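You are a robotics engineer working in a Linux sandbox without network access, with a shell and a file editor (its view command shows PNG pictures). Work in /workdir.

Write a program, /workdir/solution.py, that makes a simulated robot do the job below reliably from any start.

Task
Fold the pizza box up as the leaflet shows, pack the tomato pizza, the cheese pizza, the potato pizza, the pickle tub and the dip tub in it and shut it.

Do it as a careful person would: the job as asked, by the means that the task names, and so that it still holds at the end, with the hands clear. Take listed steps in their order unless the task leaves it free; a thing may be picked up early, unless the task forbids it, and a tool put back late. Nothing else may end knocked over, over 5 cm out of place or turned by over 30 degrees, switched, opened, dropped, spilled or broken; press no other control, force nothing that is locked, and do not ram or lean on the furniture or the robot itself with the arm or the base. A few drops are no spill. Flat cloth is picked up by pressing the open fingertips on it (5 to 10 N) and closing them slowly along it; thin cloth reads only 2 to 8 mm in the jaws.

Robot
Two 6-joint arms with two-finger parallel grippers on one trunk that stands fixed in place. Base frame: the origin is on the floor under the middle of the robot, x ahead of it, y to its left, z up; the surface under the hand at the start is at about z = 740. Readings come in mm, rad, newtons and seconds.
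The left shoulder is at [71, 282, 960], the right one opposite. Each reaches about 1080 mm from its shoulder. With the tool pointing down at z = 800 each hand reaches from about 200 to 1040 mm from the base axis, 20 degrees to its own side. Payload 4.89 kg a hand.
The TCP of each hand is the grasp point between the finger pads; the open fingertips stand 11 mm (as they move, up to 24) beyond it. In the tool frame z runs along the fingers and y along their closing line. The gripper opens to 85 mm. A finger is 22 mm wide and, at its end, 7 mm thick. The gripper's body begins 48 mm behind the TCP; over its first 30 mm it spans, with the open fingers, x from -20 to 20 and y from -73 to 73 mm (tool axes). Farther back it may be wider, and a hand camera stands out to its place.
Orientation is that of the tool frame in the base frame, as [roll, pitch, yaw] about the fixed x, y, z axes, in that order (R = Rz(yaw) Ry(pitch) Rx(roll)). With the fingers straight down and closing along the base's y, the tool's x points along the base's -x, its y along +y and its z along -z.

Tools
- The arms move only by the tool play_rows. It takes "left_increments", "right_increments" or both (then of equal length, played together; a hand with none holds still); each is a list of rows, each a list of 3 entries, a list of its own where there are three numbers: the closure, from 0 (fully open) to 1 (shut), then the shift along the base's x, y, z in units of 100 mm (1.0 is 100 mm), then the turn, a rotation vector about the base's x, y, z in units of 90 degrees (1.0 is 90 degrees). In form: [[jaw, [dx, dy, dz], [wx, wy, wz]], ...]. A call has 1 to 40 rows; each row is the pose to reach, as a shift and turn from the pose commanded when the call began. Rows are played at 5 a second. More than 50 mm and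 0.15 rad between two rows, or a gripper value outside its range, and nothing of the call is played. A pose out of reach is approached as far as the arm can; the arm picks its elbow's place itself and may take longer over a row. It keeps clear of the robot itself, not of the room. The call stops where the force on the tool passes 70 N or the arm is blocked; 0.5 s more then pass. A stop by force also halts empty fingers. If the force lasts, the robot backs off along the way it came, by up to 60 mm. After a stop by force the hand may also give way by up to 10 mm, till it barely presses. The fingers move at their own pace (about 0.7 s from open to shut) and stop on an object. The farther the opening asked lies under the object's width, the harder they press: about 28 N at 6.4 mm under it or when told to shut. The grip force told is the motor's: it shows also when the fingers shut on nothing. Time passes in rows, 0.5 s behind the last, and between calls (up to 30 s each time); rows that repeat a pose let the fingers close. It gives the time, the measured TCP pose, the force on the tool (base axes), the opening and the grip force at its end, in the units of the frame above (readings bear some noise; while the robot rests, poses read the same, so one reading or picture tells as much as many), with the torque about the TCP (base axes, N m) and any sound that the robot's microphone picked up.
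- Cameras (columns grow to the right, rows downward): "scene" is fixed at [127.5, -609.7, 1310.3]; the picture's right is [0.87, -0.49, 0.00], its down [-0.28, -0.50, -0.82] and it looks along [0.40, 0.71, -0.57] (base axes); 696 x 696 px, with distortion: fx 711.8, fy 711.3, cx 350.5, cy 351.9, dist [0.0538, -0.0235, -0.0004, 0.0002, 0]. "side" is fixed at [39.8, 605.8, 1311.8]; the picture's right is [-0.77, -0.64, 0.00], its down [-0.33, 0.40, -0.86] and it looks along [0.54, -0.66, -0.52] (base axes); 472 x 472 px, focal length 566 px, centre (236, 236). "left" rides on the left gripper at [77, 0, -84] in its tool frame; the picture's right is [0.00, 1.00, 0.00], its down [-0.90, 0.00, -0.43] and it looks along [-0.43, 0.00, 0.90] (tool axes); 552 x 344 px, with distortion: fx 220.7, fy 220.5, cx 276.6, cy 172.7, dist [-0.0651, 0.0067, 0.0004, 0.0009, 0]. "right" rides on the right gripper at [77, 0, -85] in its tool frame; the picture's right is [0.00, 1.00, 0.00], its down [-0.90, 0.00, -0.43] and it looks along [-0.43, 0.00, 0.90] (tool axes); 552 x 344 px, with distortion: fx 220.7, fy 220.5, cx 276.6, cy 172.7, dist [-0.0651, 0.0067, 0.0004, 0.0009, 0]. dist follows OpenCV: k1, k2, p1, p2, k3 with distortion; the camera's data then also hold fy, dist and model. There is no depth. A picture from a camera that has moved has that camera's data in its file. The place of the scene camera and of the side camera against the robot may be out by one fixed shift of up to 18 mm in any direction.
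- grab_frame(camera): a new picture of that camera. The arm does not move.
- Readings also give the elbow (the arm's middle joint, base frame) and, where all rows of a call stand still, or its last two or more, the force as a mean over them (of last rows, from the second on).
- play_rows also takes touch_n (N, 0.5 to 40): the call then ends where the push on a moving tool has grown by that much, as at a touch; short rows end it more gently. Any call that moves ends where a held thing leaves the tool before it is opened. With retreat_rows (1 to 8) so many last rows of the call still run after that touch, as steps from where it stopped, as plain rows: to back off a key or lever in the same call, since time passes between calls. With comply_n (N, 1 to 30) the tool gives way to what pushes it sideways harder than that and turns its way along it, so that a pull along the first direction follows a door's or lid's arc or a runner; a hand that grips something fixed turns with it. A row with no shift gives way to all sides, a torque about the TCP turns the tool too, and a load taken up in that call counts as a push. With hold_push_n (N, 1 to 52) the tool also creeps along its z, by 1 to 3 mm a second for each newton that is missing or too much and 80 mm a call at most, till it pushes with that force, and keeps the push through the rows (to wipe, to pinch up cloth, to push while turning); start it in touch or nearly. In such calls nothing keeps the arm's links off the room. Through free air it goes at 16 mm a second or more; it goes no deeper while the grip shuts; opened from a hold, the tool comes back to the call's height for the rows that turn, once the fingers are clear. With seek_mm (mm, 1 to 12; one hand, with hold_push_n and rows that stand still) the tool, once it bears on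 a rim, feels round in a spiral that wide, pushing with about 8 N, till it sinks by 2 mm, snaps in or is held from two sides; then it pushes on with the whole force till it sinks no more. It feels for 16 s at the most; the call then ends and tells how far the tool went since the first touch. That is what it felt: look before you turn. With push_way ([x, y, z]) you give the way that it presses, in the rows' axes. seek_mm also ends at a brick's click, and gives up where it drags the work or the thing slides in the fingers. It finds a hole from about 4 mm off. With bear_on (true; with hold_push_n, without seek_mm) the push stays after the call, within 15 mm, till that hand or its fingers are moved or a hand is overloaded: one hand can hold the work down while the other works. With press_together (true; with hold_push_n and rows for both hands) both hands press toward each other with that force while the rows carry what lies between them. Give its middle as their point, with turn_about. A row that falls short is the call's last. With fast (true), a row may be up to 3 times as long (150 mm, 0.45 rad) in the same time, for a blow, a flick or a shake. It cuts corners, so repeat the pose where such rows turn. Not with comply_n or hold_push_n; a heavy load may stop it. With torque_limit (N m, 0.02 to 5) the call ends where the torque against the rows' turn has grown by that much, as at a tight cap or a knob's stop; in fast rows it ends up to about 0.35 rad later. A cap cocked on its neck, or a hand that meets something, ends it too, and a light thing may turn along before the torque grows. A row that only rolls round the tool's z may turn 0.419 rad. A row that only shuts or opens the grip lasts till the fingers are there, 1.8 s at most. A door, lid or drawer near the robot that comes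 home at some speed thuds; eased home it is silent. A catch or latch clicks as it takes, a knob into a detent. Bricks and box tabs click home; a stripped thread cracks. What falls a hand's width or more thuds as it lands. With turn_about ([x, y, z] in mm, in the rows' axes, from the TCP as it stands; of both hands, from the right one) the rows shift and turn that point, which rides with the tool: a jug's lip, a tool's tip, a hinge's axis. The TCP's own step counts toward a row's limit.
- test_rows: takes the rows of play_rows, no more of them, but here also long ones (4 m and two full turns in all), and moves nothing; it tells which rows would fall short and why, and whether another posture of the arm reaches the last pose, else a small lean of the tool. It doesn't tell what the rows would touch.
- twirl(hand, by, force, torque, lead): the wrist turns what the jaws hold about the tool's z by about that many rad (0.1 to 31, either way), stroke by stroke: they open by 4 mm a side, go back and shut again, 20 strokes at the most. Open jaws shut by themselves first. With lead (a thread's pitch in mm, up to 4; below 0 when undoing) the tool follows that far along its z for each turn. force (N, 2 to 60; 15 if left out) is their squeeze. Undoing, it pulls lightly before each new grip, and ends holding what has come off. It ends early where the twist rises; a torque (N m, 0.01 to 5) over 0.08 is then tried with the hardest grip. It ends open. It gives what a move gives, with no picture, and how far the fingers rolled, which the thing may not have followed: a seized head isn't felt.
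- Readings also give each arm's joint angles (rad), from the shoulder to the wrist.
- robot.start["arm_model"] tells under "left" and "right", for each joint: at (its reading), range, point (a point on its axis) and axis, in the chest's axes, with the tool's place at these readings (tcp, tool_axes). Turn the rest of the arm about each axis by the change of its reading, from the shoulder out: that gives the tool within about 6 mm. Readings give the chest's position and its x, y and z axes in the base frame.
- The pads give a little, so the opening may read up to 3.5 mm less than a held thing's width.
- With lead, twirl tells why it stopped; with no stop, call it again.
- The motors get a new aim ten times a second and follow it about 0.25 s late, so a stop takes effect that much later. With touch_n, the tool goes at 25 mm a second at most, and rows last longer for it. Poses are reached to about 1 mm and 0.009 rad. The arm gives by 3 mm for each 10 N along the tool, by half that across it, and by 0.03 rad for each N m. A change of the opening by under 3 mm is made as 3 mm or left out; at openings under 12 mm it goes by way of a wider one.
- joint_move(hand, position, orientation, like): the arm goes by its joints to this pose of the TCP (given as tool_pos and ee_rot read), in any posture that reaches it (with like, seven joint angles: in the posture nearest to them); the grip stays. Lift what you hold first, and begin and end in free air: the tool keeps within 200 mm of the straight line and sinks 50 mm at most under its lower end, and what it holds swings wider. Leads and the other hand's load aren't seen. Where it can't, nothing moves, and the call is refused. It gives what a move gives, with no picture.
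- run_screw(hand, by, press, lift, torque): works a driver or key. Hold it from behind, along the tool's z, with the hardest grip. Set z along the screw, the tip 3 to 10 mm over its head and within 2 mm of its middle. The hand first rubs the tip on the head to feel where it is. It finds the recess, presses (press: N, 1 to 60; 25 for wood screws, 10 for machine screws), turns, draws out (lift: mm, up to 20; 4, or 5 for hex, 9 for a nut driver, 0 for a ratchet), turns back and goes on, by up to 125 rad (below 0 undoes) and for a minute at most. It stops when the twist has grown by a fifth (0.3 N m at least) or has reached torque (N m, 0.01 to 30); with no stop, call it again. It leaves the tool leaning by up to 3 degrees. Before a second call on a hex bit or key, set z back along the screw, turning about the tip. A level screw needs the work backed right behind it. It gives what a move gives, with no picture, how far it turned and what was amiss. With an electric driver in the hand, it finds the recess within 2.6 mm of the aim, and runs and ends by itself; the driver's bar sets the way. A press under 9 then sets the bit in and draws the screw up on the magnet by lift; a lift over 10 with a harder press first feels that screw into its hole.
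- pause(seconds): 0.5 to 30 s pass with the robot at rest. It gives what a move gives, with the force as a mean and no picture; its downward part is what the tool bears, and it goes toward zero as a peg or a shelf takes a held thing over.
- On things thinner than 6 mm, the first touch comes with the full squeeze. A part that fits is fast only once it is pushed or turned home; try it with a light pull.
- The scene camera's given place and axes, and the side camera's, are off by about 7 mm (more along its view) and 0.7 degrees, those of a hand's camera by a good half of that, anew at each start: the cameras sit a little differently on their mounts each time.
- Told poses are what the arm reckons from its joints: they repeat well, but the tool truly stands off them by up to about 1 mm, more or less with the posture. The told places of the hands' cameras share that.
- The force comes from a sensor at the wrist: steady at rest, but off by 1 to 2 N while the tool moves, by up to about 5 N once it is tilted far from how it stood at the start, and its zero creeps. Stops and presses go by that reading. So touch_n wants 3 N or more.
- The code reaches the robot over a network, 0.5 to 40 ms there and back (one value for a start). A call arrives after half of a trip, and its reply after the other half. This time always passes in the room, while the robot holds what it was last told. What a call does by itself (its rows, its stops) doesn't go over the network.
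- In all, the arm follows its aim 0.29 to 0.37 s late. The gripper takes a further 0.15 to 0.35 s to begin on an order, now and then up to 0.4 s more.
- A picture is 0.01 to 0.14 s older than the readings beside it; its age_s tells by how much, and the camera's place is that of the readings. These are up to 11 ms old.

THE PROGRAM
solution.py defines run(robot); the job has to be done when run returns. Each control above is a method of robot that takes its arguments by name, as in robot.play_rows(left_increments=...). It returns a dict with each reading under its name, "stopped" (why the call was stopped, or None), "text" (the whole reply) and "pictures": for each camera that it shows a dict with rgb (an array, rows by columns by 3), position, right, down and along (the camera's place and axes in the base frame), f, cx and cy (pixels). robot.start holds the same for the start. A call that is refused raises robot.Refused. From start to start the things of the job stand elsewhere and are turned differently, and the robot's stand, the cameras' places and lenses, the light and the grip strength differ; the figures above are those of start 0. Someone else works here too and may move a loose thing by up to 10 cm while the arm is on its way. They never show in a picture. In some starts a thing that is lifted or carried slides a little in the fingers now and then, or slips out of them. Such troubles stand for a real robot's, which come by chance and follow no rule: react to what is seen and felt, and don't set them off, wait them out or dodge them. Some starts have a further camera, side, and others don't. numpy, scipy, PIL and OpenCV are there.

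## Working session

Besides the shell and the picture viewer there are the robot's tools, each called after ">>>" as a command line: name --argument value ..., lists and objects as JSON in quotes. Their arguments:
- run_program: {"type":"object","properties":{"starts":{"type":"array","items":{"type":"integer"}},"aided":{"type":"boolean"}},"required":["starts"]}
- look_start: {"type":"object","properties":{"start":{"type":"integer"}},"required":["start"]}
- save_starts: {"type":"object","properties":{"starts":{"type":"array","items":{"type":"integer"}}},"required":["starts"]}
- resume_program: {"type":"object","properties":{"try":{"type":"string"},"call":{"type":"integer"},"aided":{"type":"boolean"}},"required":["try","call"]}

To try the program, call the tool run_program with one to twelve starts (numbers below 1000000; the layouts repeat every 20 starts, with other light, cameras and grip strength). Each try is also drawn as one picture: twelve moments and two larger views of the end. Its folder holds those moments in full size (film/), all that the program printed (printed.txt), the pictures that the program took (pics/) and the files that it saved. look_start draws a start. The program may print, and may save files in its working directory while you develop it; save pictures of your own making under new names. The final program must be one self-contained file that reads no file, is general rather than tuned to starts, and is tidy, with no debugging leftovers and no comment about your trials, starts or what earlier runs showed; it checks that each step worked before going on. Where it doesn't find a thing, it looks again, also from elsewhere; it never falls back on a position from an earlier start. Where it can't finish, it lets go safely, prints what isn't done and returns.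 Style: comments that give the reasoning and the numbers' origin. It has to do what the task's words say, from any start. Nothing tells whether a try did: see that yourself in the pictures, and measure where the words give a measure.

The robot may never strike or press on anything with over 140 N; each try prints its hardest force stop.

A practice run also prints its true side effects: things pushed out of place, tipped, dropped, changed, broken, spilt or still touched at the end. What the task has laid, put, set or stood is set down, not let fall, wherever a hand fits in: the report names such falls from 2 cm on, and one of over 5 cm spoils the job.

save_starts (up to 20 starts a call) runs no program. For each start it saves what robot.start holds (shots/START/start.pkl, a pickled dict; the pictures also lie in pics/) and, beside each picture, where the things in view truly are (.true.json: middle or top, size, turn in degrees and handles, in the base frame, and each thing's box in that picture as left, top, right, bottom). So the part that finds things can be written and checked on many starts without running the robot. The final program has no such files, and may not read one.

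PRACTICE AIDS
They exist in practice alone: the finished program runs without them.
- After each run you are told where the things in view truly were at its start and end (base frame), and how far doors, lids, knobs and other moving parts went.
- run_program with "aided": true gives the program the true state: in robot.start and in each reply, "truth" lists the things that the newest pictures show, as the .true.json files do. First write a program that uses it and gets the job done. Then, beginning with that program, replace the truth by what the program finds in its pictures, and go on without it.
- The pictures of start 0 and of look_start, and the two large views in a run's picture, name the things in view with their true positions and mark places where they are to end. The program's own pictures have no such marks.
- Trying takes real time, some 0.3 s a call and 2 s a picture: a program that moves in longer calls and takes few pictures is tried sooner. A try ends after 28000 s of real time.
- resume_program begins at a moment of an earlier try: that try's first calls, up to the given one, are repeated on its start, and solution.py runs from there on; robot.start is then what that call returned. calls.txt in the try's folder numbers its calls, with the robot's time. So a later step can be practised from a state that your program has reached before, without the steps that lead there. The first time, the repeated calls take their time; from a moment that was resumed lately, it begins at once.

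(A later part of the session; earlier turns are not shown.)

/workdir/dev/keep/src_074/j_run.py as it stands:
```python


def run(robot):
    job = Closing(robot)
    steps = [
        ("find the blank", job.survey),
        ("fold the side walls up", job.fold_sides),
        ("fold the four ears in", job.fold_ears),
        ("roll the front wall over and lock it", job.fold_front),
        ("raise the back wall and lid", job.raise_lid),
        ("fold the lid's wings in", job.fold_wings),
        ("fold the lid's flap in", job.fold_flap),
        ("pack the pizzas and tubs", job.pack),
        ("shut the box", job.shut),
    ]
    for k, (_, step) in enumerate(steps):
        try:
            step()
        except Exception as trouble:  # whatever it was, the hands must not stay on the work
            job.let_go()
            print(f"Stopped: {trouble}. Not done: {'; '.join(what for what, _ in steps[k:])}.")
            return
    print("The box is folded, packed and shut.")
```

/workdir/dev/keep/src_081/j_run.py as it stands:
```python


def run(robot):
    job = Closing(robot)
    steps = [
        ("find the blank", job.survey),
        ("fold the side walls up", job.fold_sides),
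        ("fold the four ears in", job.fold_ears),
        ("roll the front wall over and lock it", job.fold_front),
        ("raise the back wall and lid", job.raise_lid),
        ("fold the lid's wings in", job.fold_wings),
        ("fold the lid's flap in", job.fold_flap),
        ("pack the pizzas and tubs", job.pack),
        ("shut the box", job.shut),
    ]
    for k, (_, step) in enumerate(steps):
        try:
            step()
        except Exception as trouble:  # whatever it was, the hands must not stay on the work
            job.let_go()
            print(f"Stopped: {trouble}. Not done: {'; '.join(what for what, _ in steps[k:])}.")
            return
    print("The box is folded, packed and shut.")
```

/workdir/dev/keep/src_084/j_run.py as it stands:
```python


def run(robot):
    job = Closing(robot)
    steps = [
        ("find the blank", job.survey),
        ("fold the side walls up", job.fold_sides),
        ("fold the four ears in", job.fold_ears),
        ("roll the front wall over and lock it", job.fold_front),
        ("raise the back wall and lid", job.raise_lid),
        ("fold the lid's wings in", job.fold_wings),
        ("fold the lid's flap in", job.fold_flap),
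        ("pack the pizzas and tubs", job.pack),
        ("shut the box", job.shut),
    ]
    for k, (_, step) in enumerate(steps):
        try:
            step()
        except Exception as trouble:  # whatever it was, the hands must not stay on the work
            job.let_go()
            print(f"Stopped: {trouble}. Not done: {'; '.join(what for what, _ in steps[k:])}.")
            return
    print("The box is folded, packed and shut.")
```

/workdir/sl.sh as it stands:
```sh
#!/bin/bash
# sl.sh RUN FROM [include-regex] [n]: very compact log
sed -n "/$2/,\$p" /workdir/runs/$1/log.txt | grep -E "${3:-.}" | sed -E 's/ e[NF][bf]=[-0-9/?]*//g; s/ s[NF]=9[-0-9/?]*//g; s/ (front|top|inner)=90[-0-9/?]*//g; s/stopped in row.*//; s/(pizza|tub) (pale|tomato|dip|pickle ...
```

```bash
cd /workdir && wc -l src/*.py && ./sl.sh 091_start121 "STEP shut" . 60
```

```text
   155 src/a_base.py
   218 src/b_vision.py
   144 src/c_food.py
    87 src/d_arms.py
   207 src/e_job.py
   314 src/f_tray.py
   228 src/g_lid.py
   375 src/h_pack.py
   112 src/i_close.py
    24 src/j_run.py
   101 src/z_debug.py
  1965 total
668 1191 STEP shut
669 1193 withdraw r [0 331 279] F[-0 0 0] w0.0/20 
670 1197 look l [-10 -40 250] F[-0 0 -0] w85.1/0 
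671 1197 SEE [443 105 183] err [-1 -0 -0] n=184 1.00 back=31/? lid=5/4 flap=49/56 wN=94/? wF=97/?
672 1199 clamp l [0 -88 62] F[0 0 0] w30.4/0 
673 1201 clamp l [0 -88 30] F[0 0 0] w30.4/0 
674 1203 clamp l [0 -88 29] F[0 0 0] w9.7/24 
675 1206 swing_lid r [-0 300 218] F[0 0 2] w0.0/20 
676 1210 swing_lid r [0 48 144] F[-0 1 1] w0.0/15 
677 1212 release l [0 -88 75] F[0 0 -0] w31.7/0 
678 1216 swing_lid l [0 -200 149] F[0 0 -0] w0.0/18 
679 1218 swing_lid r [0 4 99] F[-0 1 2] w0.0/15 
680 1220 tuck_flap l [0 -89 115] F[-1 1 -0] w0.0/18 
681 1224 tuck_flap r [-2 127 60] F[-0 1 6] w0.0/19 ! 
682 1226 get_clear l [0 -89 115] F[-1 1 -0] w14.7/0 
683 1226 get_clear l [0 -101 159] F[-0 0 -1] w14.7/0 
684 1228 get_clear l [0 -107 242] F[0 0 -0] w85.1/0 
685 1232 get_clear l [-0 -210 292] F[0 0 -0] w85.1/0 
686 1234 get_clear r [-2 128 63] F[-0 0 2] w14.7/0 
687 1235 get_clear r [-1 132 103] F[-0 0 0] w14.7/0 
688 1237 get_clear r [-1 135 242] F[-0 -0 0] w84.7/0 
689 1240 get_clear r [-0 330 293] F[0 0 0] w84.7/0 
690 1244 look_shut l [-0 -189 249] F[0 -0 0] w85.1/0 r [0 189 249] F[-0 0 0] w84.7/0 
692 1244 SEE [440 183 183] err [-0 -0 -0] n=333 0.86 back=32/? lid=13/37 flap=55/58 wN=94/94 wF=97/95
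693 1251 withdraw r [0 329 279] F[-0 0 0] w0.0/19 
694 1255 look l [-10 -39 249] F[0 -0 -0] w85.1/0 
695 1255 SEE [439 183 184] err [-0 -0 0] n=171 0.93 back=31/? lid=14/37 flap=56/58 wN=94/? wF=101/?
696 1257 clamp l [-0 -87 63] F[0 -0 0] w30.4/0 
697 1259 clamp l [-0 -87 30] F[0 0 0] w30.4/0 
698 1261 clamp l [-0 -87 30] F[0 0 0] w9.7/24 
699 1264 swivel l [2 -10 29] F[0 -0 0] w9.7/24 
700 1267 swing_lid r [0 287 245] F[0 -0 2] w0.0/19 
701 1272 swing_lid r [-1 52 151] F[2 19 18] w0.0/15 
702 1273 release l [0 -87 75] F[-0 0 -0] w31.7/0 
703 1277 swing_lid l [-0 -199 149] F[0 0 -0] w0.0/18 
704 1279 swing_lid r [0 3 99] F[0 1 4] w0.0/14 
705 1281 tuck_flap l [-0 -88 115] F[-1 1 -0] w0.0/18 
706 1284 tuck_flap r [0 130 25] F[-0 0 1] w0.0/18 
707 1285 tuck_flap r [0 104 25] F[-0 1 1] w0.0/19 
708 1287 tuck_flap l [-0 -85 80] F[-0 0 -0] w0.0/19 
709 1289 tuck_flap l [-0 -91 56] F[-0 0 -0] w0.0/18 
710 1291 tuck_flap l [-0 -115 61] F[0 0 -0] w0.0/19 
711 1292 tuck_flap l [0 -115 100] F[-0 0 -0] w0.0/18 
712 1295 tuck_flap r [0 130 130] F[-0 -0 0] w0.0/18 
713 1296 press_lid l [-0 -61 80] F[0 0 0] w0.0/19 
714 1301 press_lid l [0 -61 50] F[0 -0 0] w0.0/19 
715 1303 press_lid l [0 -61 130] F[0 0 -0] w0.0/18 
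716 1305 look_shut l [0 -190 250] F[0 0 -0] w85.1/0 r [0 189 250] F[0 0 0] w85.1/0 
718 1305 SEE failed
719 1312 look_shut l [-0 -189 319] F[0 0 0] w85.1/0 r [0 190 319] F[0 0 -0] w85.1/0 
721 1312 SEE failed
722 1321 get_clear l [0 -189 364] F[0 -0 -0] w85.1/0 
723 1322 get_clear l [0 -189 365] F[0 0 -0] w85.1/0 
724 1325 get_clear l [-0 -209 293] F[0 0 0] w85.1/0 
725 1326 get_clear r [0 189 365] F[0 0 0] w85.1/0 
726 1328 get_clear r [1 189 365] F[-0 0 0] w85.1/0 
727 1331 get_clear r [-0 330 292] F[0 0 0] w85.1/0 
728 1334 look_shut l [0 -190 249] F[0 0 0] w85.1/0 r [0 188 249] F[0 0 0] w85.1/0 
730 1334 SEE failed
731 1341 look_shut l [0 -190 319] F[0 0 0] w85.1/0 r [0 189 320] F[-0 0 0] w85.1/0 
```

```bash
cd /workdir && cat src/i_*.py && cat src/j_run.py
```

```text
# ------------------------------------------------------------------ leaflet step 8: shutting it

BACK_WALL = LID_HINGE - BACK_HINGE


def lid_end(slope):
    """The flap's crease.  The back wall turns first; once it is upright, the lid goes on alone."""
    return (BACK_PIVOT + BACK_WALL * slope_axes(min(slope, 90))[0]
            + (FLAP_HINGE - LID_HINGE) * slope_axes(slope)[0])


class Closing(Packing):
    """Swing the lid over, tuck its flap in and press it home."""

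    def swing_lid(self):
        """Push the lid over till it is 28 degrees short of shut; the wings are then inside."""
        hand, arms = self.lid, self.arms

        def behind(slope, off=0.0):
            lean = np.interp(slope, [36, 70, 125, 150], [35, 20, 20, 30])
            return self.ramp(lid_end(slope) + off * Y, Y, slope, lean, np.interp(slope, [70, 90], [30, 61]), Y)

        # A lid that has sprung open again leans forward on a back wall that leans backward.
        start = min(self.folds["back"] + self.folds["lid"] - 4, 100)
        entry = behind(start, 28 + 0.8 * max(self.folds["lid"] - 5, 0))
        arms.go(hand, self.raised(hand, 260), (entry[0] + 130 * Z, entry[1], 0.0))
        arms.go(hand, (entry[0] + 40 * Z,), entry, *map(behind, np.linspace(start, 120, int((120 - start) / 6))),
                step=30)
        # From here on the lid presses the box down more than along, and the other hand must give way.
        self.release()
        arms.go(self.front, self.box.pose((0, -170, 80)), self.box.pose((0, -200, 150), camera=-Y), step=30)
        arms.go(hand, *map(behind, np.linspace(120, 152, 7)[1:]))

    def at_back(self, y, z):
        """Shut fingers that stand behind the box with their narrow side at y."""
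        return self.box.pose((0, y + FINGER, z), camera=Y)

    def tuck_flap(self):
        """Steer the flap in behind the front wall, while the other hand keeps the box from sliding."""
        hand, stop, arms = self.front, self.lid, self.arms

        def on_flap(gape, bend, lean, off=0.0):
            along, normal = slope_axes(180 - gape + bend)
            up, ahead = slope_axes(90 + lean)
            return self.box.pose(lid_end(180 - gape) + 19 * along - (CARD / 2 + off) * normal + FINGER * ahead,
                                 -up, -Y)

        arms.go(hand, on_flap(28, 55, 15, 30), on_flap(28, 55, 15, 8), on_flap(27, 63, 15), step=20)
        arms.go(stop, (arms.aim[stop][0] + self.box.axes @ [0, 20, 15],), self.at_back(120, 90),
                self.at_back(120, 25), step=30)
        arms.go(stop, self.at_back(BACK_HINGE + CARD / 2, 25), step=6)
        arms.go(hand, *[on_flap(*step) for step in (
            (25.5, 72, 14), (24, 81, 12), (22, 90, 10), (20, 98, 8), (18, 104, 7), (17, 108, 6))], step=8)
        arms.go(hand, *[on_flap(gape, 92 + gape, 6) for gape in (14, 11, 8.5)], step=5)
        here = arms.aim[hand][0]
        arms.go(hand, (here + self.box.axes @ [0, -10, 0],), (here + self.box.axes @ [0, -25, 5],), step=5)
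        arms.go(hand, (here + self.box.axes @ [0, -25, 45],), step=25)
        arms.go(stop, self.at_back(110, 25), self.at_back(120, 130), step=15)

    def press_lid(self, height):
        """Push the lid down between the walls till it is level; the flap's friction then holds it."""
        def on_top(z):
            return self.box.pose((0, -62, z), camera=-Y)

        self.arms.go(self.front, self.raised(self.front, height + 20), on_top(height + 20), on_top(height), step=25)
        self.arms.go(self.front, on_top(50.5), *[SAME] * 15, step=6)
        self.arms.go(self.front, on_top(60), on_top(130), step=25)

    def gape(self):
        """By how many degrees the lid is short of level."""
        return 180 - self.folds["back"] - self.folds["lid"]

    def look_shut(self):
        """Look at the box from both ends, which also takes the hands clear of it."""
        shapes = [{"back": back, "lid": lid, "flap": flap}
                  for back, lid, flap in ((88, 92, 88), (86, 85, 95), (70, 60, 60), (55, 41, 60), (35, 2, 55))]
        for height in (250, 320):
            self.arms.move({hand: [self.raised(hand, 230), self.box.pose(
                (0, self.end(hand) * 190, height), camera=self.end(hand) * Y, opening=85.0)] for hand in HANDS})
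            try:
                return self.see([self.view(hand) for hand in HANDS], shapes, {"back": 6, "lid": 8, "flap": 8})
            except Trouble:
                continue
        raise Trouble("the box was not recognised")

    def shut(self):
        tried = pressed = False

        def done():
            if tried:
                self.look_shut()
            # Up to 4 degrees, the lid's edge stays within the tray's outline; the press rules those out.
            return pressed and self.gape() < 6

        def act(_):
            nonlocal tried, pressed
            tried, pressed = True, False
            # The flap is 40 mm long: at a gape under 13 degrees it is in, and only needs a press.
            if self.gape() < 13:
                self.withdraw(self.lid, 250)
                self.press_lid(100)
            else:
                self.withdraw(self.lid, 280)
                self.clamp(30)
                self.swivel(self.roomy_place(350))
                self.swing_lid()
                self.tuck_flap()
                self.press_lid(80)
            pressed = True

        self.until("shut the lid", done, act)


def run(robot):
    """The leaflet's steps in their order, with the packing before the last."""
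    job = Closing(robot)
    steps = [
        ("find the blank", job.survey),
        ("fold the side walls up", job.fold_sides),
        ("fold the four ears in", job.fold_ears),
        ("roll the front wall over and lock it", job.fold_front),
        ("raise the back wall and lid", job.raise_lid),
        ("fold the lid's wings in", job.fold_wings),
        ("fold the lid's flap in", job.fold_flap),
        ("pack the pizzas and tubs", job.pack),
        ("shut the box", job.shut),
    ]
    for k, (_, step) in enumerate(steps):
        try:
            step()
        except Exception as trouble:  # whatever it was, the hands must not stay on the work
            job.let_go()
            print(f"Stopped: {trouble}. Not done: {'; '.join(what for what, _ in steps[k:])}.")
            return
    print("The box is folded, packed and shut.")
```

```bash
cd /workdir && ls runs/091_start121 runs/091_start121/film && ls runs/091_start121/pics | tail -40 && grep -n "STEP shut" -A60 runs/091_start121/log.txt | cut -c1-260 | head -70
```

```text
runs/091_start121:
calls.txt
fall_321.pkl
fall_344.pkl
fall_441.pkl
fall_491.pkl
fall_516.pkl
fall_564.pkl
fall_589.pkl
fall_612.pkl
fall_648.pkl
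film
film.png
log.txt
pics
printed.txt
see_017.png
see_034.png
see_036.png
see_052.png
see_054.png
see_058.png
see_060.png
see_064.png
see_070.png
see_074.png
see_076.png
see_080.png
see_087.png
see_129.png
see_144.png
see_146.png
see_153.png
see_155.png
see_162.png
see_167.png
see_178.png
see_180.png
see_191.png
see_195.png
see_200.png
see_207.png
see_211.png
see_295.png
see_357.png
see_415.png
see_463.png
see_538.png
see_671.png
see_692.png
see_695.png
solution.py
state_fold_ears.txt
state_fold_flap.txt
state_fold_front.txt
state_fold_sides.txt
state_fold_wings.txt
state_pack.txt
state_raise_lid.txt
state_shut.txt

runs/091_start121/film:
00_0s.png
01_43s.png
02_93s.png
03_139s.png
04_233s.png
05_327s.png
06_501s.png
07_691s.png
08_859s.png
09_1006s.png
10_1240s.png
11_1391s.png
710_left.json
710_left.png
712_left.json
712_left.png
722_left.json
722_left.png
726_left.json
726_left.png
729_left.json
729_left.png
750_left.json
750_left.png
751_right.json
751_right.png
754_left.json
754_left.png
776_left.json
776_left.png
777_right.json
777_right.png
780_left.json
780_left.png
781_right.json
781_right.png
789_left.json
789_left.png
790_right.json
790_right.png
792_left.json
792_left.png
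793_right.json
793_right.png
801_left.json
801_left.png
802_right.json
802_right.png
804_left.json
804_left.png
805_right.json
805_right.png
553:668 1191 STEP shut
554-669 1193   withdraw r [  0.4 331.  279.9] F[-0.5  0.3  0.6] w0.0/20.4  
555-670 1197   look l [-10.2 -40.4 250.5] F[-0.1  0.1 -0.2] w85.1/0.1  
556-671 1197 SEE [443.8 105.1 183.8] err [-1.2 -0.9 -0.2] n=184 1.00 front=90/89 top=90/88 inner=90/92 back=31/? lid=5/4 flap=49/56 sN=90/90 eNf=88/90 eNb=88/? wN=94/? sF=90/90 eFf=88/90 eFb=88/? wF=97/?
557-672 1199   clamp l [  0.5 -88.2  62.5] F[0.4 0.7 0.9] w30.4/0.0  
558-673 1201   clamp l [  0.3 -88.4  30.6] F[0.3 0.3 0. ] w30.4/0.0  
559-674 1203   clamp l [  0.3 -88.4  29.9] F[0.5 0.6 0.2] w9.7/24.8  
560-675 1206   swing_lid r [ -0.1 300.5 218.5] F[0.3 0.3 2.4] w0.0/20.1  
561-676 1210   swing_lid r [  0.2  48.7 144.7] F[-0.   1.3  1.8] w0.0/15.6  
562-677 1212   release l [  0.7 -88.5  75. ] F[ 0.5  0.7 -0.1] w31.7/0.1  
563-678 1216   swing_lid l [   0.8 -200.   149.3] F[ 0.   0.3 -0.3] w0.0/18.6  
564-679 1218   swing_lid r [ 0.7  4.8 99.4] F[-0.2  1.1  2.9] w0.0/15.0  
565-680 1220   tuck_flap l [  0.8 -89.  115.6] F[-1.   1.3 -0.6] w0.0/18.3  
566-681 1224   tuck_flap r [ -2.7 127.4  60.1] F[-0.6  1.7  6.4] w0.0/19.5  ! stopped in row 8 (right hand): the force on the tool passed its limit at 70 N (the readings are from after the stop); the commanded pose is now the measured one
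567-682 1226   get_clear l [  0.8 -89.4 115.7] F[-1.2  1.3 -0.9] w14.7/0.0  
568-683 1226   get_clear l [   0.3 -101.2  159.3] F[-0.6  0.8 -1.1] w14.7/0.1  
569-684 1228   get_clear l [   0.6 -107.2  242.9] F[ 0.2  0.3 -0.2] w85.1/0.1  
570-685 1232   get_clear l [  -0.1 -210.6  292.7] F[ 0.2  0.4 -0.1] w85.1/0.1  
571-686 1234   get_clear r [ -2.8 128.5  63.2] F[-0.3  0.9  2.5] w14.7/0.2  
572-687 1235   get_clear r [ -1.7 132.9 103.3] F[-0.3  0.   0.1] w14.7/0.2  
573-688 1237   get_clear r [ -1.2 135.5 242.9] F[-0.2 -0.2  0.3] w84.7/0.1  
574-689 1240   get_clear r [ -0.3 330.4 293.1] F[0.1 0.1 0.8] w84.7/0.0  
575-690 1244   look_shut l [  -0.3 -189.5  249.8] F[ 0.3 -0.   0.3] w85.1/0.0 r [  0.1 189.9 249.9] F[-0.5  0.6  0.5] w84.7/0.1  
576-692 1244 SEE [440.  183.4 183.9] err [-0.  -0.6 -0.1] n=333 0.86 front=90/89 top=90/87 inner=90/92 back=32/? lid=13/37 flap=55/58 sN=90/? eNf=88/90 eNb=88/? wN=94/94 sF=90/? eFf=88/90 eFb=88/? wF=97/95
577-693 1251   withdraw r [  0.3 329.9 279.5] F[-0.5  0.4  0.2] w0.0/19.6  
578-694 1255   look l [-10.4 -39.6 249.8] F[ 0.2 -0.2 -0.1] w85.1/0.1  
579-695 1255 SEE [439.1 183.6 184.1] err [-0.9 -0.4  0.1] n=171 0.93 front=90/89 top=90/87 inner=90/92 back=31/? lid=14/37 flap=56/58 sN=90/90 eNf=88/90 eNb=88/? wN=94/? sF=90/90 eFf=88/90 eFb=88/? wF=101/?
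580-696 1257   clamp l [ -0.  -87.9  63.2] F[ 0.3 -0.1  0.3] w30.4/0.1  
581-697 1259   clamp l [ -0.  -87.9  30.8] F[0.3 0.3 0.6] w30.4/0.2  
582-698 1261   clamp l [ -0.  -87.8  30. ] F[0.6 0.3 0.5] w9.7/24.7  
583-699 1264   swivel l [  2.2 -10.   29.9] F[ 0.7 -0.1  0.2] w9.7/24.9  
584-700 1267   swing_lid r [  0.4 287.9 245.2] F[ 0.3 -0.2  2.3] w0.0/19.5  
585-701 1272   swing_lid r [ -1.5  52.9 151.5] F[ 2.  19.2 18.4] w0.0/15.1  
586-702 1273   release l [  0.2 -87.9  75.5] F[-0.   0.8 -0.1] w31.7/0.0  
587-703 1277   swing_lid l [  -0.1 -199.4  149.7] F[ 0.2  0.1 -0.3] w0.0/18.5  
588-704 1279   swing_lid r [ 0.1  3.9 99.4] F[0.8 1.8 4.5] w0.0/14.7  
589-705 1281   tuck_flap l [ -0.2 -88.9 115.6] F[-1.   1.1 -0.6] w0.0/18.9  
590-706 1284   tuck_flap r [  0.2 130.8  25. ] F[-0.   0.8  1.3] w0.0/18.9  
591-707 1285   tuck_flap r [  0.4 104.   25.2] F[-0.2  1.2  1.2] w0.0/19.5  
592-708 1287   tuck_flap l [ -0.3 -85.5  80.5] F[-0.3  0.5 -0.4] w0.0/19.1  
593-709 1289   tuck_flap l [ -0.3 -91.1  56. ] F[-0.4  0.8 -0.2] w0.0/18.8  
594-710 1291   tuck_flap l [  -0.2 -115.8   61. ] F[ 0.1  0.9 -0.3] w0.0/19.3  
595-711 1292   tuck_flap l [   0.2 -115.9  100.8] F[-0.1  0.4 -0.7] w0.0/18.8  
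596-712 1295   tuck_flap r [  0.2 130.6 130.2] F[-0.2 -0.1  0.3] w0.0/18.9  
597-713 1296   press_lid l [ -0.  -61.4  80.5] F[0.  0.4 0.4] w0.0/19.2  
598-714 1301   press_lid l [  0.1 -61.6  50.4] F[ 0.5 -0.   0.1] w0.0/19.0  
599-715 1303   press_lid l [  0.6 -61.8 130. ] F[ 0.4  0.5 -0.4] w0.0/18.8  
600-716 1305   look_shut l [   0.1 -190.3  250.1] F[ 0.1  0.9 -0.2] w85.1/0.1 r [  0.  189.9 250. ] F[0.2 0.1 0.7] w85.1/0.0  
601-718 1305 SEE failed
602-719 1312   look_shut l [  -0.3 -189.8  319.7] F[0.2 0.3 0.1] w85.1/0.1 r [  0.3 190.  319.8] F[ 0.   0.2 -0.1] w85.1/0.1  
603-721 1312 SEE failed
604-722 1321   get_clear l [   0.2 -189.9  364.9] F[ 0.1 -0.  -0.5] w85.1/0.1  
605-723 1322   get_clear l [   0.2 -189.9  365. ] F[ 0.2  0.7 -0.2] w85.1/0.0  
606-724 1325   get_clear l [  -0.4 -209.7  293.5] F[0.  0.2 0.4] w85.1/0.0  
607-725 1326   get_clear r [  0.9 189.5 365.2] F[0.3 0.3 0.1] w85.1/0.0  
608-726 1328   get_clear r [  1.  189.5 365.2] F[-0.1  0.3  0.1] w85.1/0.1  
609-727 1331   get_clear r [ -0.3 330.4 292.9] F[0.  0.3 0.4] w85.1/0.0  
610-728 1334   look_shut l [   0.1 -190.1  249.4] F[0.2 0.1 0.7] w85.1/0.0 r [  0.1 188.8 249.7] F[0.4 0.9 0.4] w85.1/0.0  
611-730 1334 SEE failed
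612-731 1341   look_shut l [   0.2 -190.2  319.6] F[0.  0.2 0.1] w85.1/0.1 r [  0.  189.3 320.1] F[-0.3  0.3  0.1] w85.1/0.0  
613-733 1341 SEE failed
```

```bash
cd /workdir && cat src/e_job.py src/d_arms.py
```

```text
# ------------------------------------------------------------------ the job

DOWN = tool_axes(-Z, -X)  # fingers down, camera on the robot's side


def side_of(hand):
    return 1 if hand == "left" else -1


def other(hand):
    return HANDS[1 - HANDS.index(hand)]


def nearer_hand(place):
    return "left" if place[1] > 0 else "right"


def apart(a, b):
    return np.linalg.norm(a[:2] - b[:2])


class Hands:
    """What both hands do again and again: look, hold the box, let go."""

    def __init__(self, robot):
        self.robot, self.arms = robot, Arms(robot)
        self.mounts = {hand: np.zeros(6) for hand in HANDS}
        self.box, self.home, self.folds = None, None, {}  # its frame now and before it was moved; its creases
        self.front = self.lid = self.worker = self.holder = None
        self.hold_push, self.hold_spot, self.hold_zero = 0.0, np.zeros(3), np.zeros(3)
        self.clamped, self.clamp_height = False, 0.0
        # Where each thing lies, where any was lost, what is packed, and (hand, name, origin) of what is held.
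        self.food, self.fell, self.packed, self.load = {}, {}, [], None

    def view(self, hand):
        return View(self.robot.grab_frame(camera=hand)["pictures"][hand], hand, self.mounts[hand])

    def end(self, hand):
        """The sign of box y at this hand's end of the box."""
        return 1 if hand == self.lid else -1

    def tip(self, hand):
        return self.box.local(self.arms.tip(hand))

    def force(self, hand):
        return self.arms.force(hand) @ self.box.axes

    def find_blank(self):
        """Search the table from above; if the blank is not there, from two other places."""
        for x, y in ((430, 190), (560, 190), (430, 380)):
            self.arms.move({h: [(np.array([x, side_of(h) * y, TABLE + 330]), DOWN, 85.0)] for h in HANDS})
            views = [self.view(hand) for hand in HANDS]
            # It is 550 mm long, so it lies roughly along the table's edge, either way round.
            fits = []
            for yaw in (0, 180):
                box = search_box(views, Box(x + 50, 0, yaw), {}, 260, 48, 20)
                fits.append(Fit(views, search_box(views, box, {}, 24, 5, 8), {}, mounts=True))
            fit = max(fits, key=Fit.support)
            count, share = fit.support()
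            if count > 120 and share > 0.7:
                self.box = fit.box
                self.front, self.lid = HANDS[::-1] if fit.box.mirror else HANDS
                return views
        raise Trouble("the blank was not found")

    def survey(self):
        """Find the blank, then calibrate both cameras on it.

        Seen with the tool turned a quarter either way, a camera's shift on its mount moves the
        blank in opposite ways, which tells it apart from the blank's own place.
        """
        views = self.find_blank()
        for camera, x, inset, z in ((1, 0, 0, 220), (0, 30, 10, 140), (-1, 0, -45, 200)):
            self.arms.move({hand: [self.box.pose(
                (x, 95 + self.end(hand) * (175 - inset), z),
                camera=camera * self.end(hand) * Y if camera else X, opening=85.0)] for hand in HANDS})
            views += [self.view(hand) for hand in HANDS]
        fit = Fit(views, self.box, {}, mounts=True)
        if fit.support()[1] < 0.75:
            raise Trouble("the pictures of the blank do not agree")
        self.box, self.mounts = fit.box, fit.mounts

    def raised(self, hand, height):
        """The waypoint straight above the hand at which its fingertips are at least that high."""
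        p, R, opening = self.arms.aim[hand]
        return (p + Z * max(0.0, TABLE + height - p[2] - R[2, 2] * reach(opening)),)

    def see(self, views, guesses=({},), free=None, **options):
        """Place the box in the pictures; of several guesses at its creases, keep the best."""
        box = self.box
        for _ in range(2):
            fit = max((Fit(views, box, {**self.folds, **guess}, free, **options) for guess in guesses),
                      key=Fit.score)
            count, share = fit.support()
            if count >= 35 and share > 0.6:
                self.box, self.folds = fit.box, fit.folds
                return fit
            # Someone may have moved it by up to 100 mm.
            box = search_box(views, self.box, {**self.folds, **guesses[0]}, 110, 20, 10)
        raise Trouble("the box was not recognised")

    def look(self, hand, spots, guesses=({},), free=None, camera=X, **options):
        """Look down on the box from a spot (box frame); if that fails, also from the next one."""
        views = []
        for spot in spots:
            self.arms.go(hand, self.raised(hand, spot[2] - 90), self.box.pose(spot, camera=camera, opening=85.0))
            self.arms.sync(hand)
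            views.append(self.view(hand))
            try:
                fit = self.see(views, guesses, free, **options)
            except Trouble:
                continue
            if self.holder and apart(self.tip(self.holder), self.hold_spot) > 30:
                raise Trouble("the box is no longer where it is held")
            return fit
        raise Trouble("the box was not recognised")

    def resting(self, hand, height, opening):
        """The pose over the hand's own end of the box, out of the other hand's way."""
        return self.box.pose((0, 60 + self.end(hand) * 270, height), asked=opening)

    def withdraw(self, hand, height=200):
        self.arms.go(hand, self.raised(hand, 100), self.resting(hand, height, 0.0))

    def hold(self, hand, y=20, tilt=30, push=45):
        """Press the base onto the table with shut fingers, leaning away from the other hand."""
        if self.holder == hand:
            return
        was = self.holder
        self.release()
        if was:
            self.withdraw(was)
        t = self.end(hand)
        along = np.array([0, -t * sind(tilt), -cosd(tilt)])
        self.arms.go(hand, self.raised(hand, 110), self.box.pose((0, t * y, 100), along),
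                     self.box.pose((0, t * y, 8), along))
        self.holder, self.hold_push, self.hold_spot, self.hold_zero = hand, push, t * y * Y, self.force(hand)
        self.bear([SAME] * 6)
        if (self.force(hand) - self.hold_zero)[2] < 0.6 * push or abs(self.tip(hand)[2] - 6) > 6:
            raise Trouble("the base is not held")

    def bear(self, path):
        self.arms.go(self.holder, *path, step=3, hold_push_n=self.hold_push, bear_on=True,
                     push_way=[0, 0, -1])

    def brace(self, force):
        """Let the holder push the base sideways against a load to come.

        The arm is far softer (0.35 mm a newton) than the table's grip on the card, so without
        this the table would carry all of the load, and the card would creep.
        """
        for _ in range(2):
            lacking = (force + self.force(self.holder) - self.hold_zero) * [1, 1, 0]
            if np.linalg.norm(lacking) < 3:
                return
            self.bear([(self.arms.aim[self.holder][0] + self.box.axes @ lacking * 0.35,), SAME])

    def release(self):
        if self.clamped:
            self.clamped = False
            self.arms.go(self.front, (None, None, 32.0), SAME, SAME, self.raised(self.front, 75))
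        if self.holder:
            self.brace(np.zeros(3))  # a braced finger would drag the box as it lifts
            hand, self.holder = self.holder, None
            self.arms.go(hand, (self.arms.aim[hand][0] + 40 * Z,))
            self.arms.sync(hand)

    def get_clear(self, hand, *path):
        """A move after trouble: if it stops short, the next one is still worth making."""
        try:
            self.arms.go(hand, *path)
        except Trouble as trouble:
            print(f"While the {hand} hand was getting clear: {trouble}.")
        self.arms.sync(hand)

    def let_go(self):
        """After trouble: open on any card, back off along the fingers, and rise upright.

        The hand that steadies the box goes last, or the other would push the box away.
        """
        last = self.holder or (self.front if self.clamped else self.lid) or "left"
        holder, self.holder, self.clamped = self.holder, None, False
        for hand in (other(last), last):
            self.arms.sync(hand)
            p, R, _ = self.arms.aim[hand]
            if hand != holder and self.arms.opening(hand) < 15:
                self.get_clear(hand, (p, R, self.arms.opening(hand) + 15), SAME, SAME)
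            self.get_clear(hand, (p - 45 * R[:, 2],))
            # Fingers that a force stop has halted stay limp till they are opened.
            self.get_clear(hand, (*self.raised(hand, 230), tool_axes(-Z, R[:, 0])), (None, None, 85.0))
            if self.box:
                self.get_clear(hand, self.resting(hand, 280, 85.0))

    def until(self, what, done, act, tries=4):
        """Act till the check says done; after trouble, let go and look anew."""
        for attempt in range(tries + 1):
            try:
                if done():
                    return
                if attempt < tries:
                    act(attempt)
            except Trouble as trouble:
                print(f"While trying to {what}: {trouble}.")
                self.let_go()
        raise Trouble(f"could not {what}")


# ------------------------------------------------------------------ moving the arms

SAME = (None, None, None)  # a waypoint that repeats the one before it: 0.2 s of waiting


class Arms:
    """Turns waypoints (TCP, axes, opening; None keeps the last value) into rows."""

    def __init__(self, robot):
        self.robot, self.reply, self.aim, self.clicks = robot, robot.start, {}, 0
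        for hand in HANDS:
            opening = self.opening(hand)
            self.aim[hand] = (None, None, 0.0 if opening < 12 else min(opening, 85.0))
            self.sync(hand)

    def measured(self, hand):
        axes = Rotation.from_euler("xyz", self.reply[hand + "_ee_rot"]).as_matrix()
        return np.array(self.reply[hand + "_tool_pos"], float), axes

    def opening(self, hand):
        return self.reply[hand + "_width"]

    def force(self, hand):
        return np.array(self.reply[hand + "_ft_force"], float)

    def tip(self, hand):
        position, axes = self.measured(hand)
        return position + axes[:, 2] * reach(self.opening(hand))

    def sync(self, hand):
        """Rows count from the pose last commanded; after a stop, that is where the hand is."""
        self.aim[hand] = (*self.measured(hand), self.aim[hand][2])

    def rows(self, paths, step, swing):
        """Poses for each hand, at most `step` mm and `swing` degrees apart."""
        rows = {hand: [self.aim[hand]] for hand in paths}
        for k in range(max(map(len, paths.values()))):
            legs = {}
            for hand, path in paths.items():
                old = rows[hand][-1]
                way = tuple(path[k]) + SAME if k < len(path) else SAME
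                p, R, w = (b if a is None else a for a, b in zip(way, old))
                legs[hand] = old, p - old[0], Rotation.from_matrix(R @ old[1].T).as_rotvec(), w - old[2]
            count = int(np.ceil(max(max(np.linalg.norm(dp) / step, np.degrees(np.linalg.norm(dr)) / swing)
                                    for _, dp, dr, _ in legs.values()))) or 1
            for hand, ((p, R, w), dp, dr, dw) in legs.items():
                rows[hand] += [(p + u * dp, Rotation.from_rotvec(u * dr).as_matrix() @ R, w + u * dw)
                               for u in (np.arange(count) + 1) / count]
        return {hand: poses[1:] for hand, poses in rows.items()}

    def increments(self, rows):
        return {hand + "_increments": [
            [float(np.clip(1 - w / 85, 0, 1)), ((p - self.aim[hand][0]) / 100).tolist(),
             (Rotation.from_matrix(R @ self.aim[hand][1].T).as_rotvec() / (np.pi / 2)).tolist()]
            for p, R, w in poses] for hand, poses in rows.items()}

    def move(self, paths, step=45.0, swing=8.0, **options):
        """Play the paths together.  Returns "touch" or "lost" if that ended them, else None."""
        rows = self.rows(paths, step, swing)
        for first in range(0, len(next(iter(rows.values()))), 40):
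            part = {hand: poses[first:first + 40] for hand, poses in rows.items()}
            try:
                self.reply = self.robot.play_rows(**self.increments(part), **options)
            except self.robot.Refused as refusal:
                raise Trouble(f"a move was refused: {refusal}")
            self.aim.update({hand: poses[-1] for hand, poses in part.items()})
            self.clicks += self.reply["text"].count("click")
            stopped = self.reply["stopped"] or ""
            short = "out of reach" in self.reply["text"]
            if stopped or short or "hold_push_n" in options:
                for hand in paths:
                    self.sync(hand)
            if "as much" in stopped:
                return "touch"
            if "held thing" in stopped:
                return "lost"
            if stopped or short:
                raise Trouble(f"a move stopped: {stopped or 'out of reach'}")
        return None

    def go(self, hand, *path, **options):
        return self.move({hand: path}, **options)

    def pause(self, seconds):
        self.reply = self.robot.pause(seconds=seconds)
```

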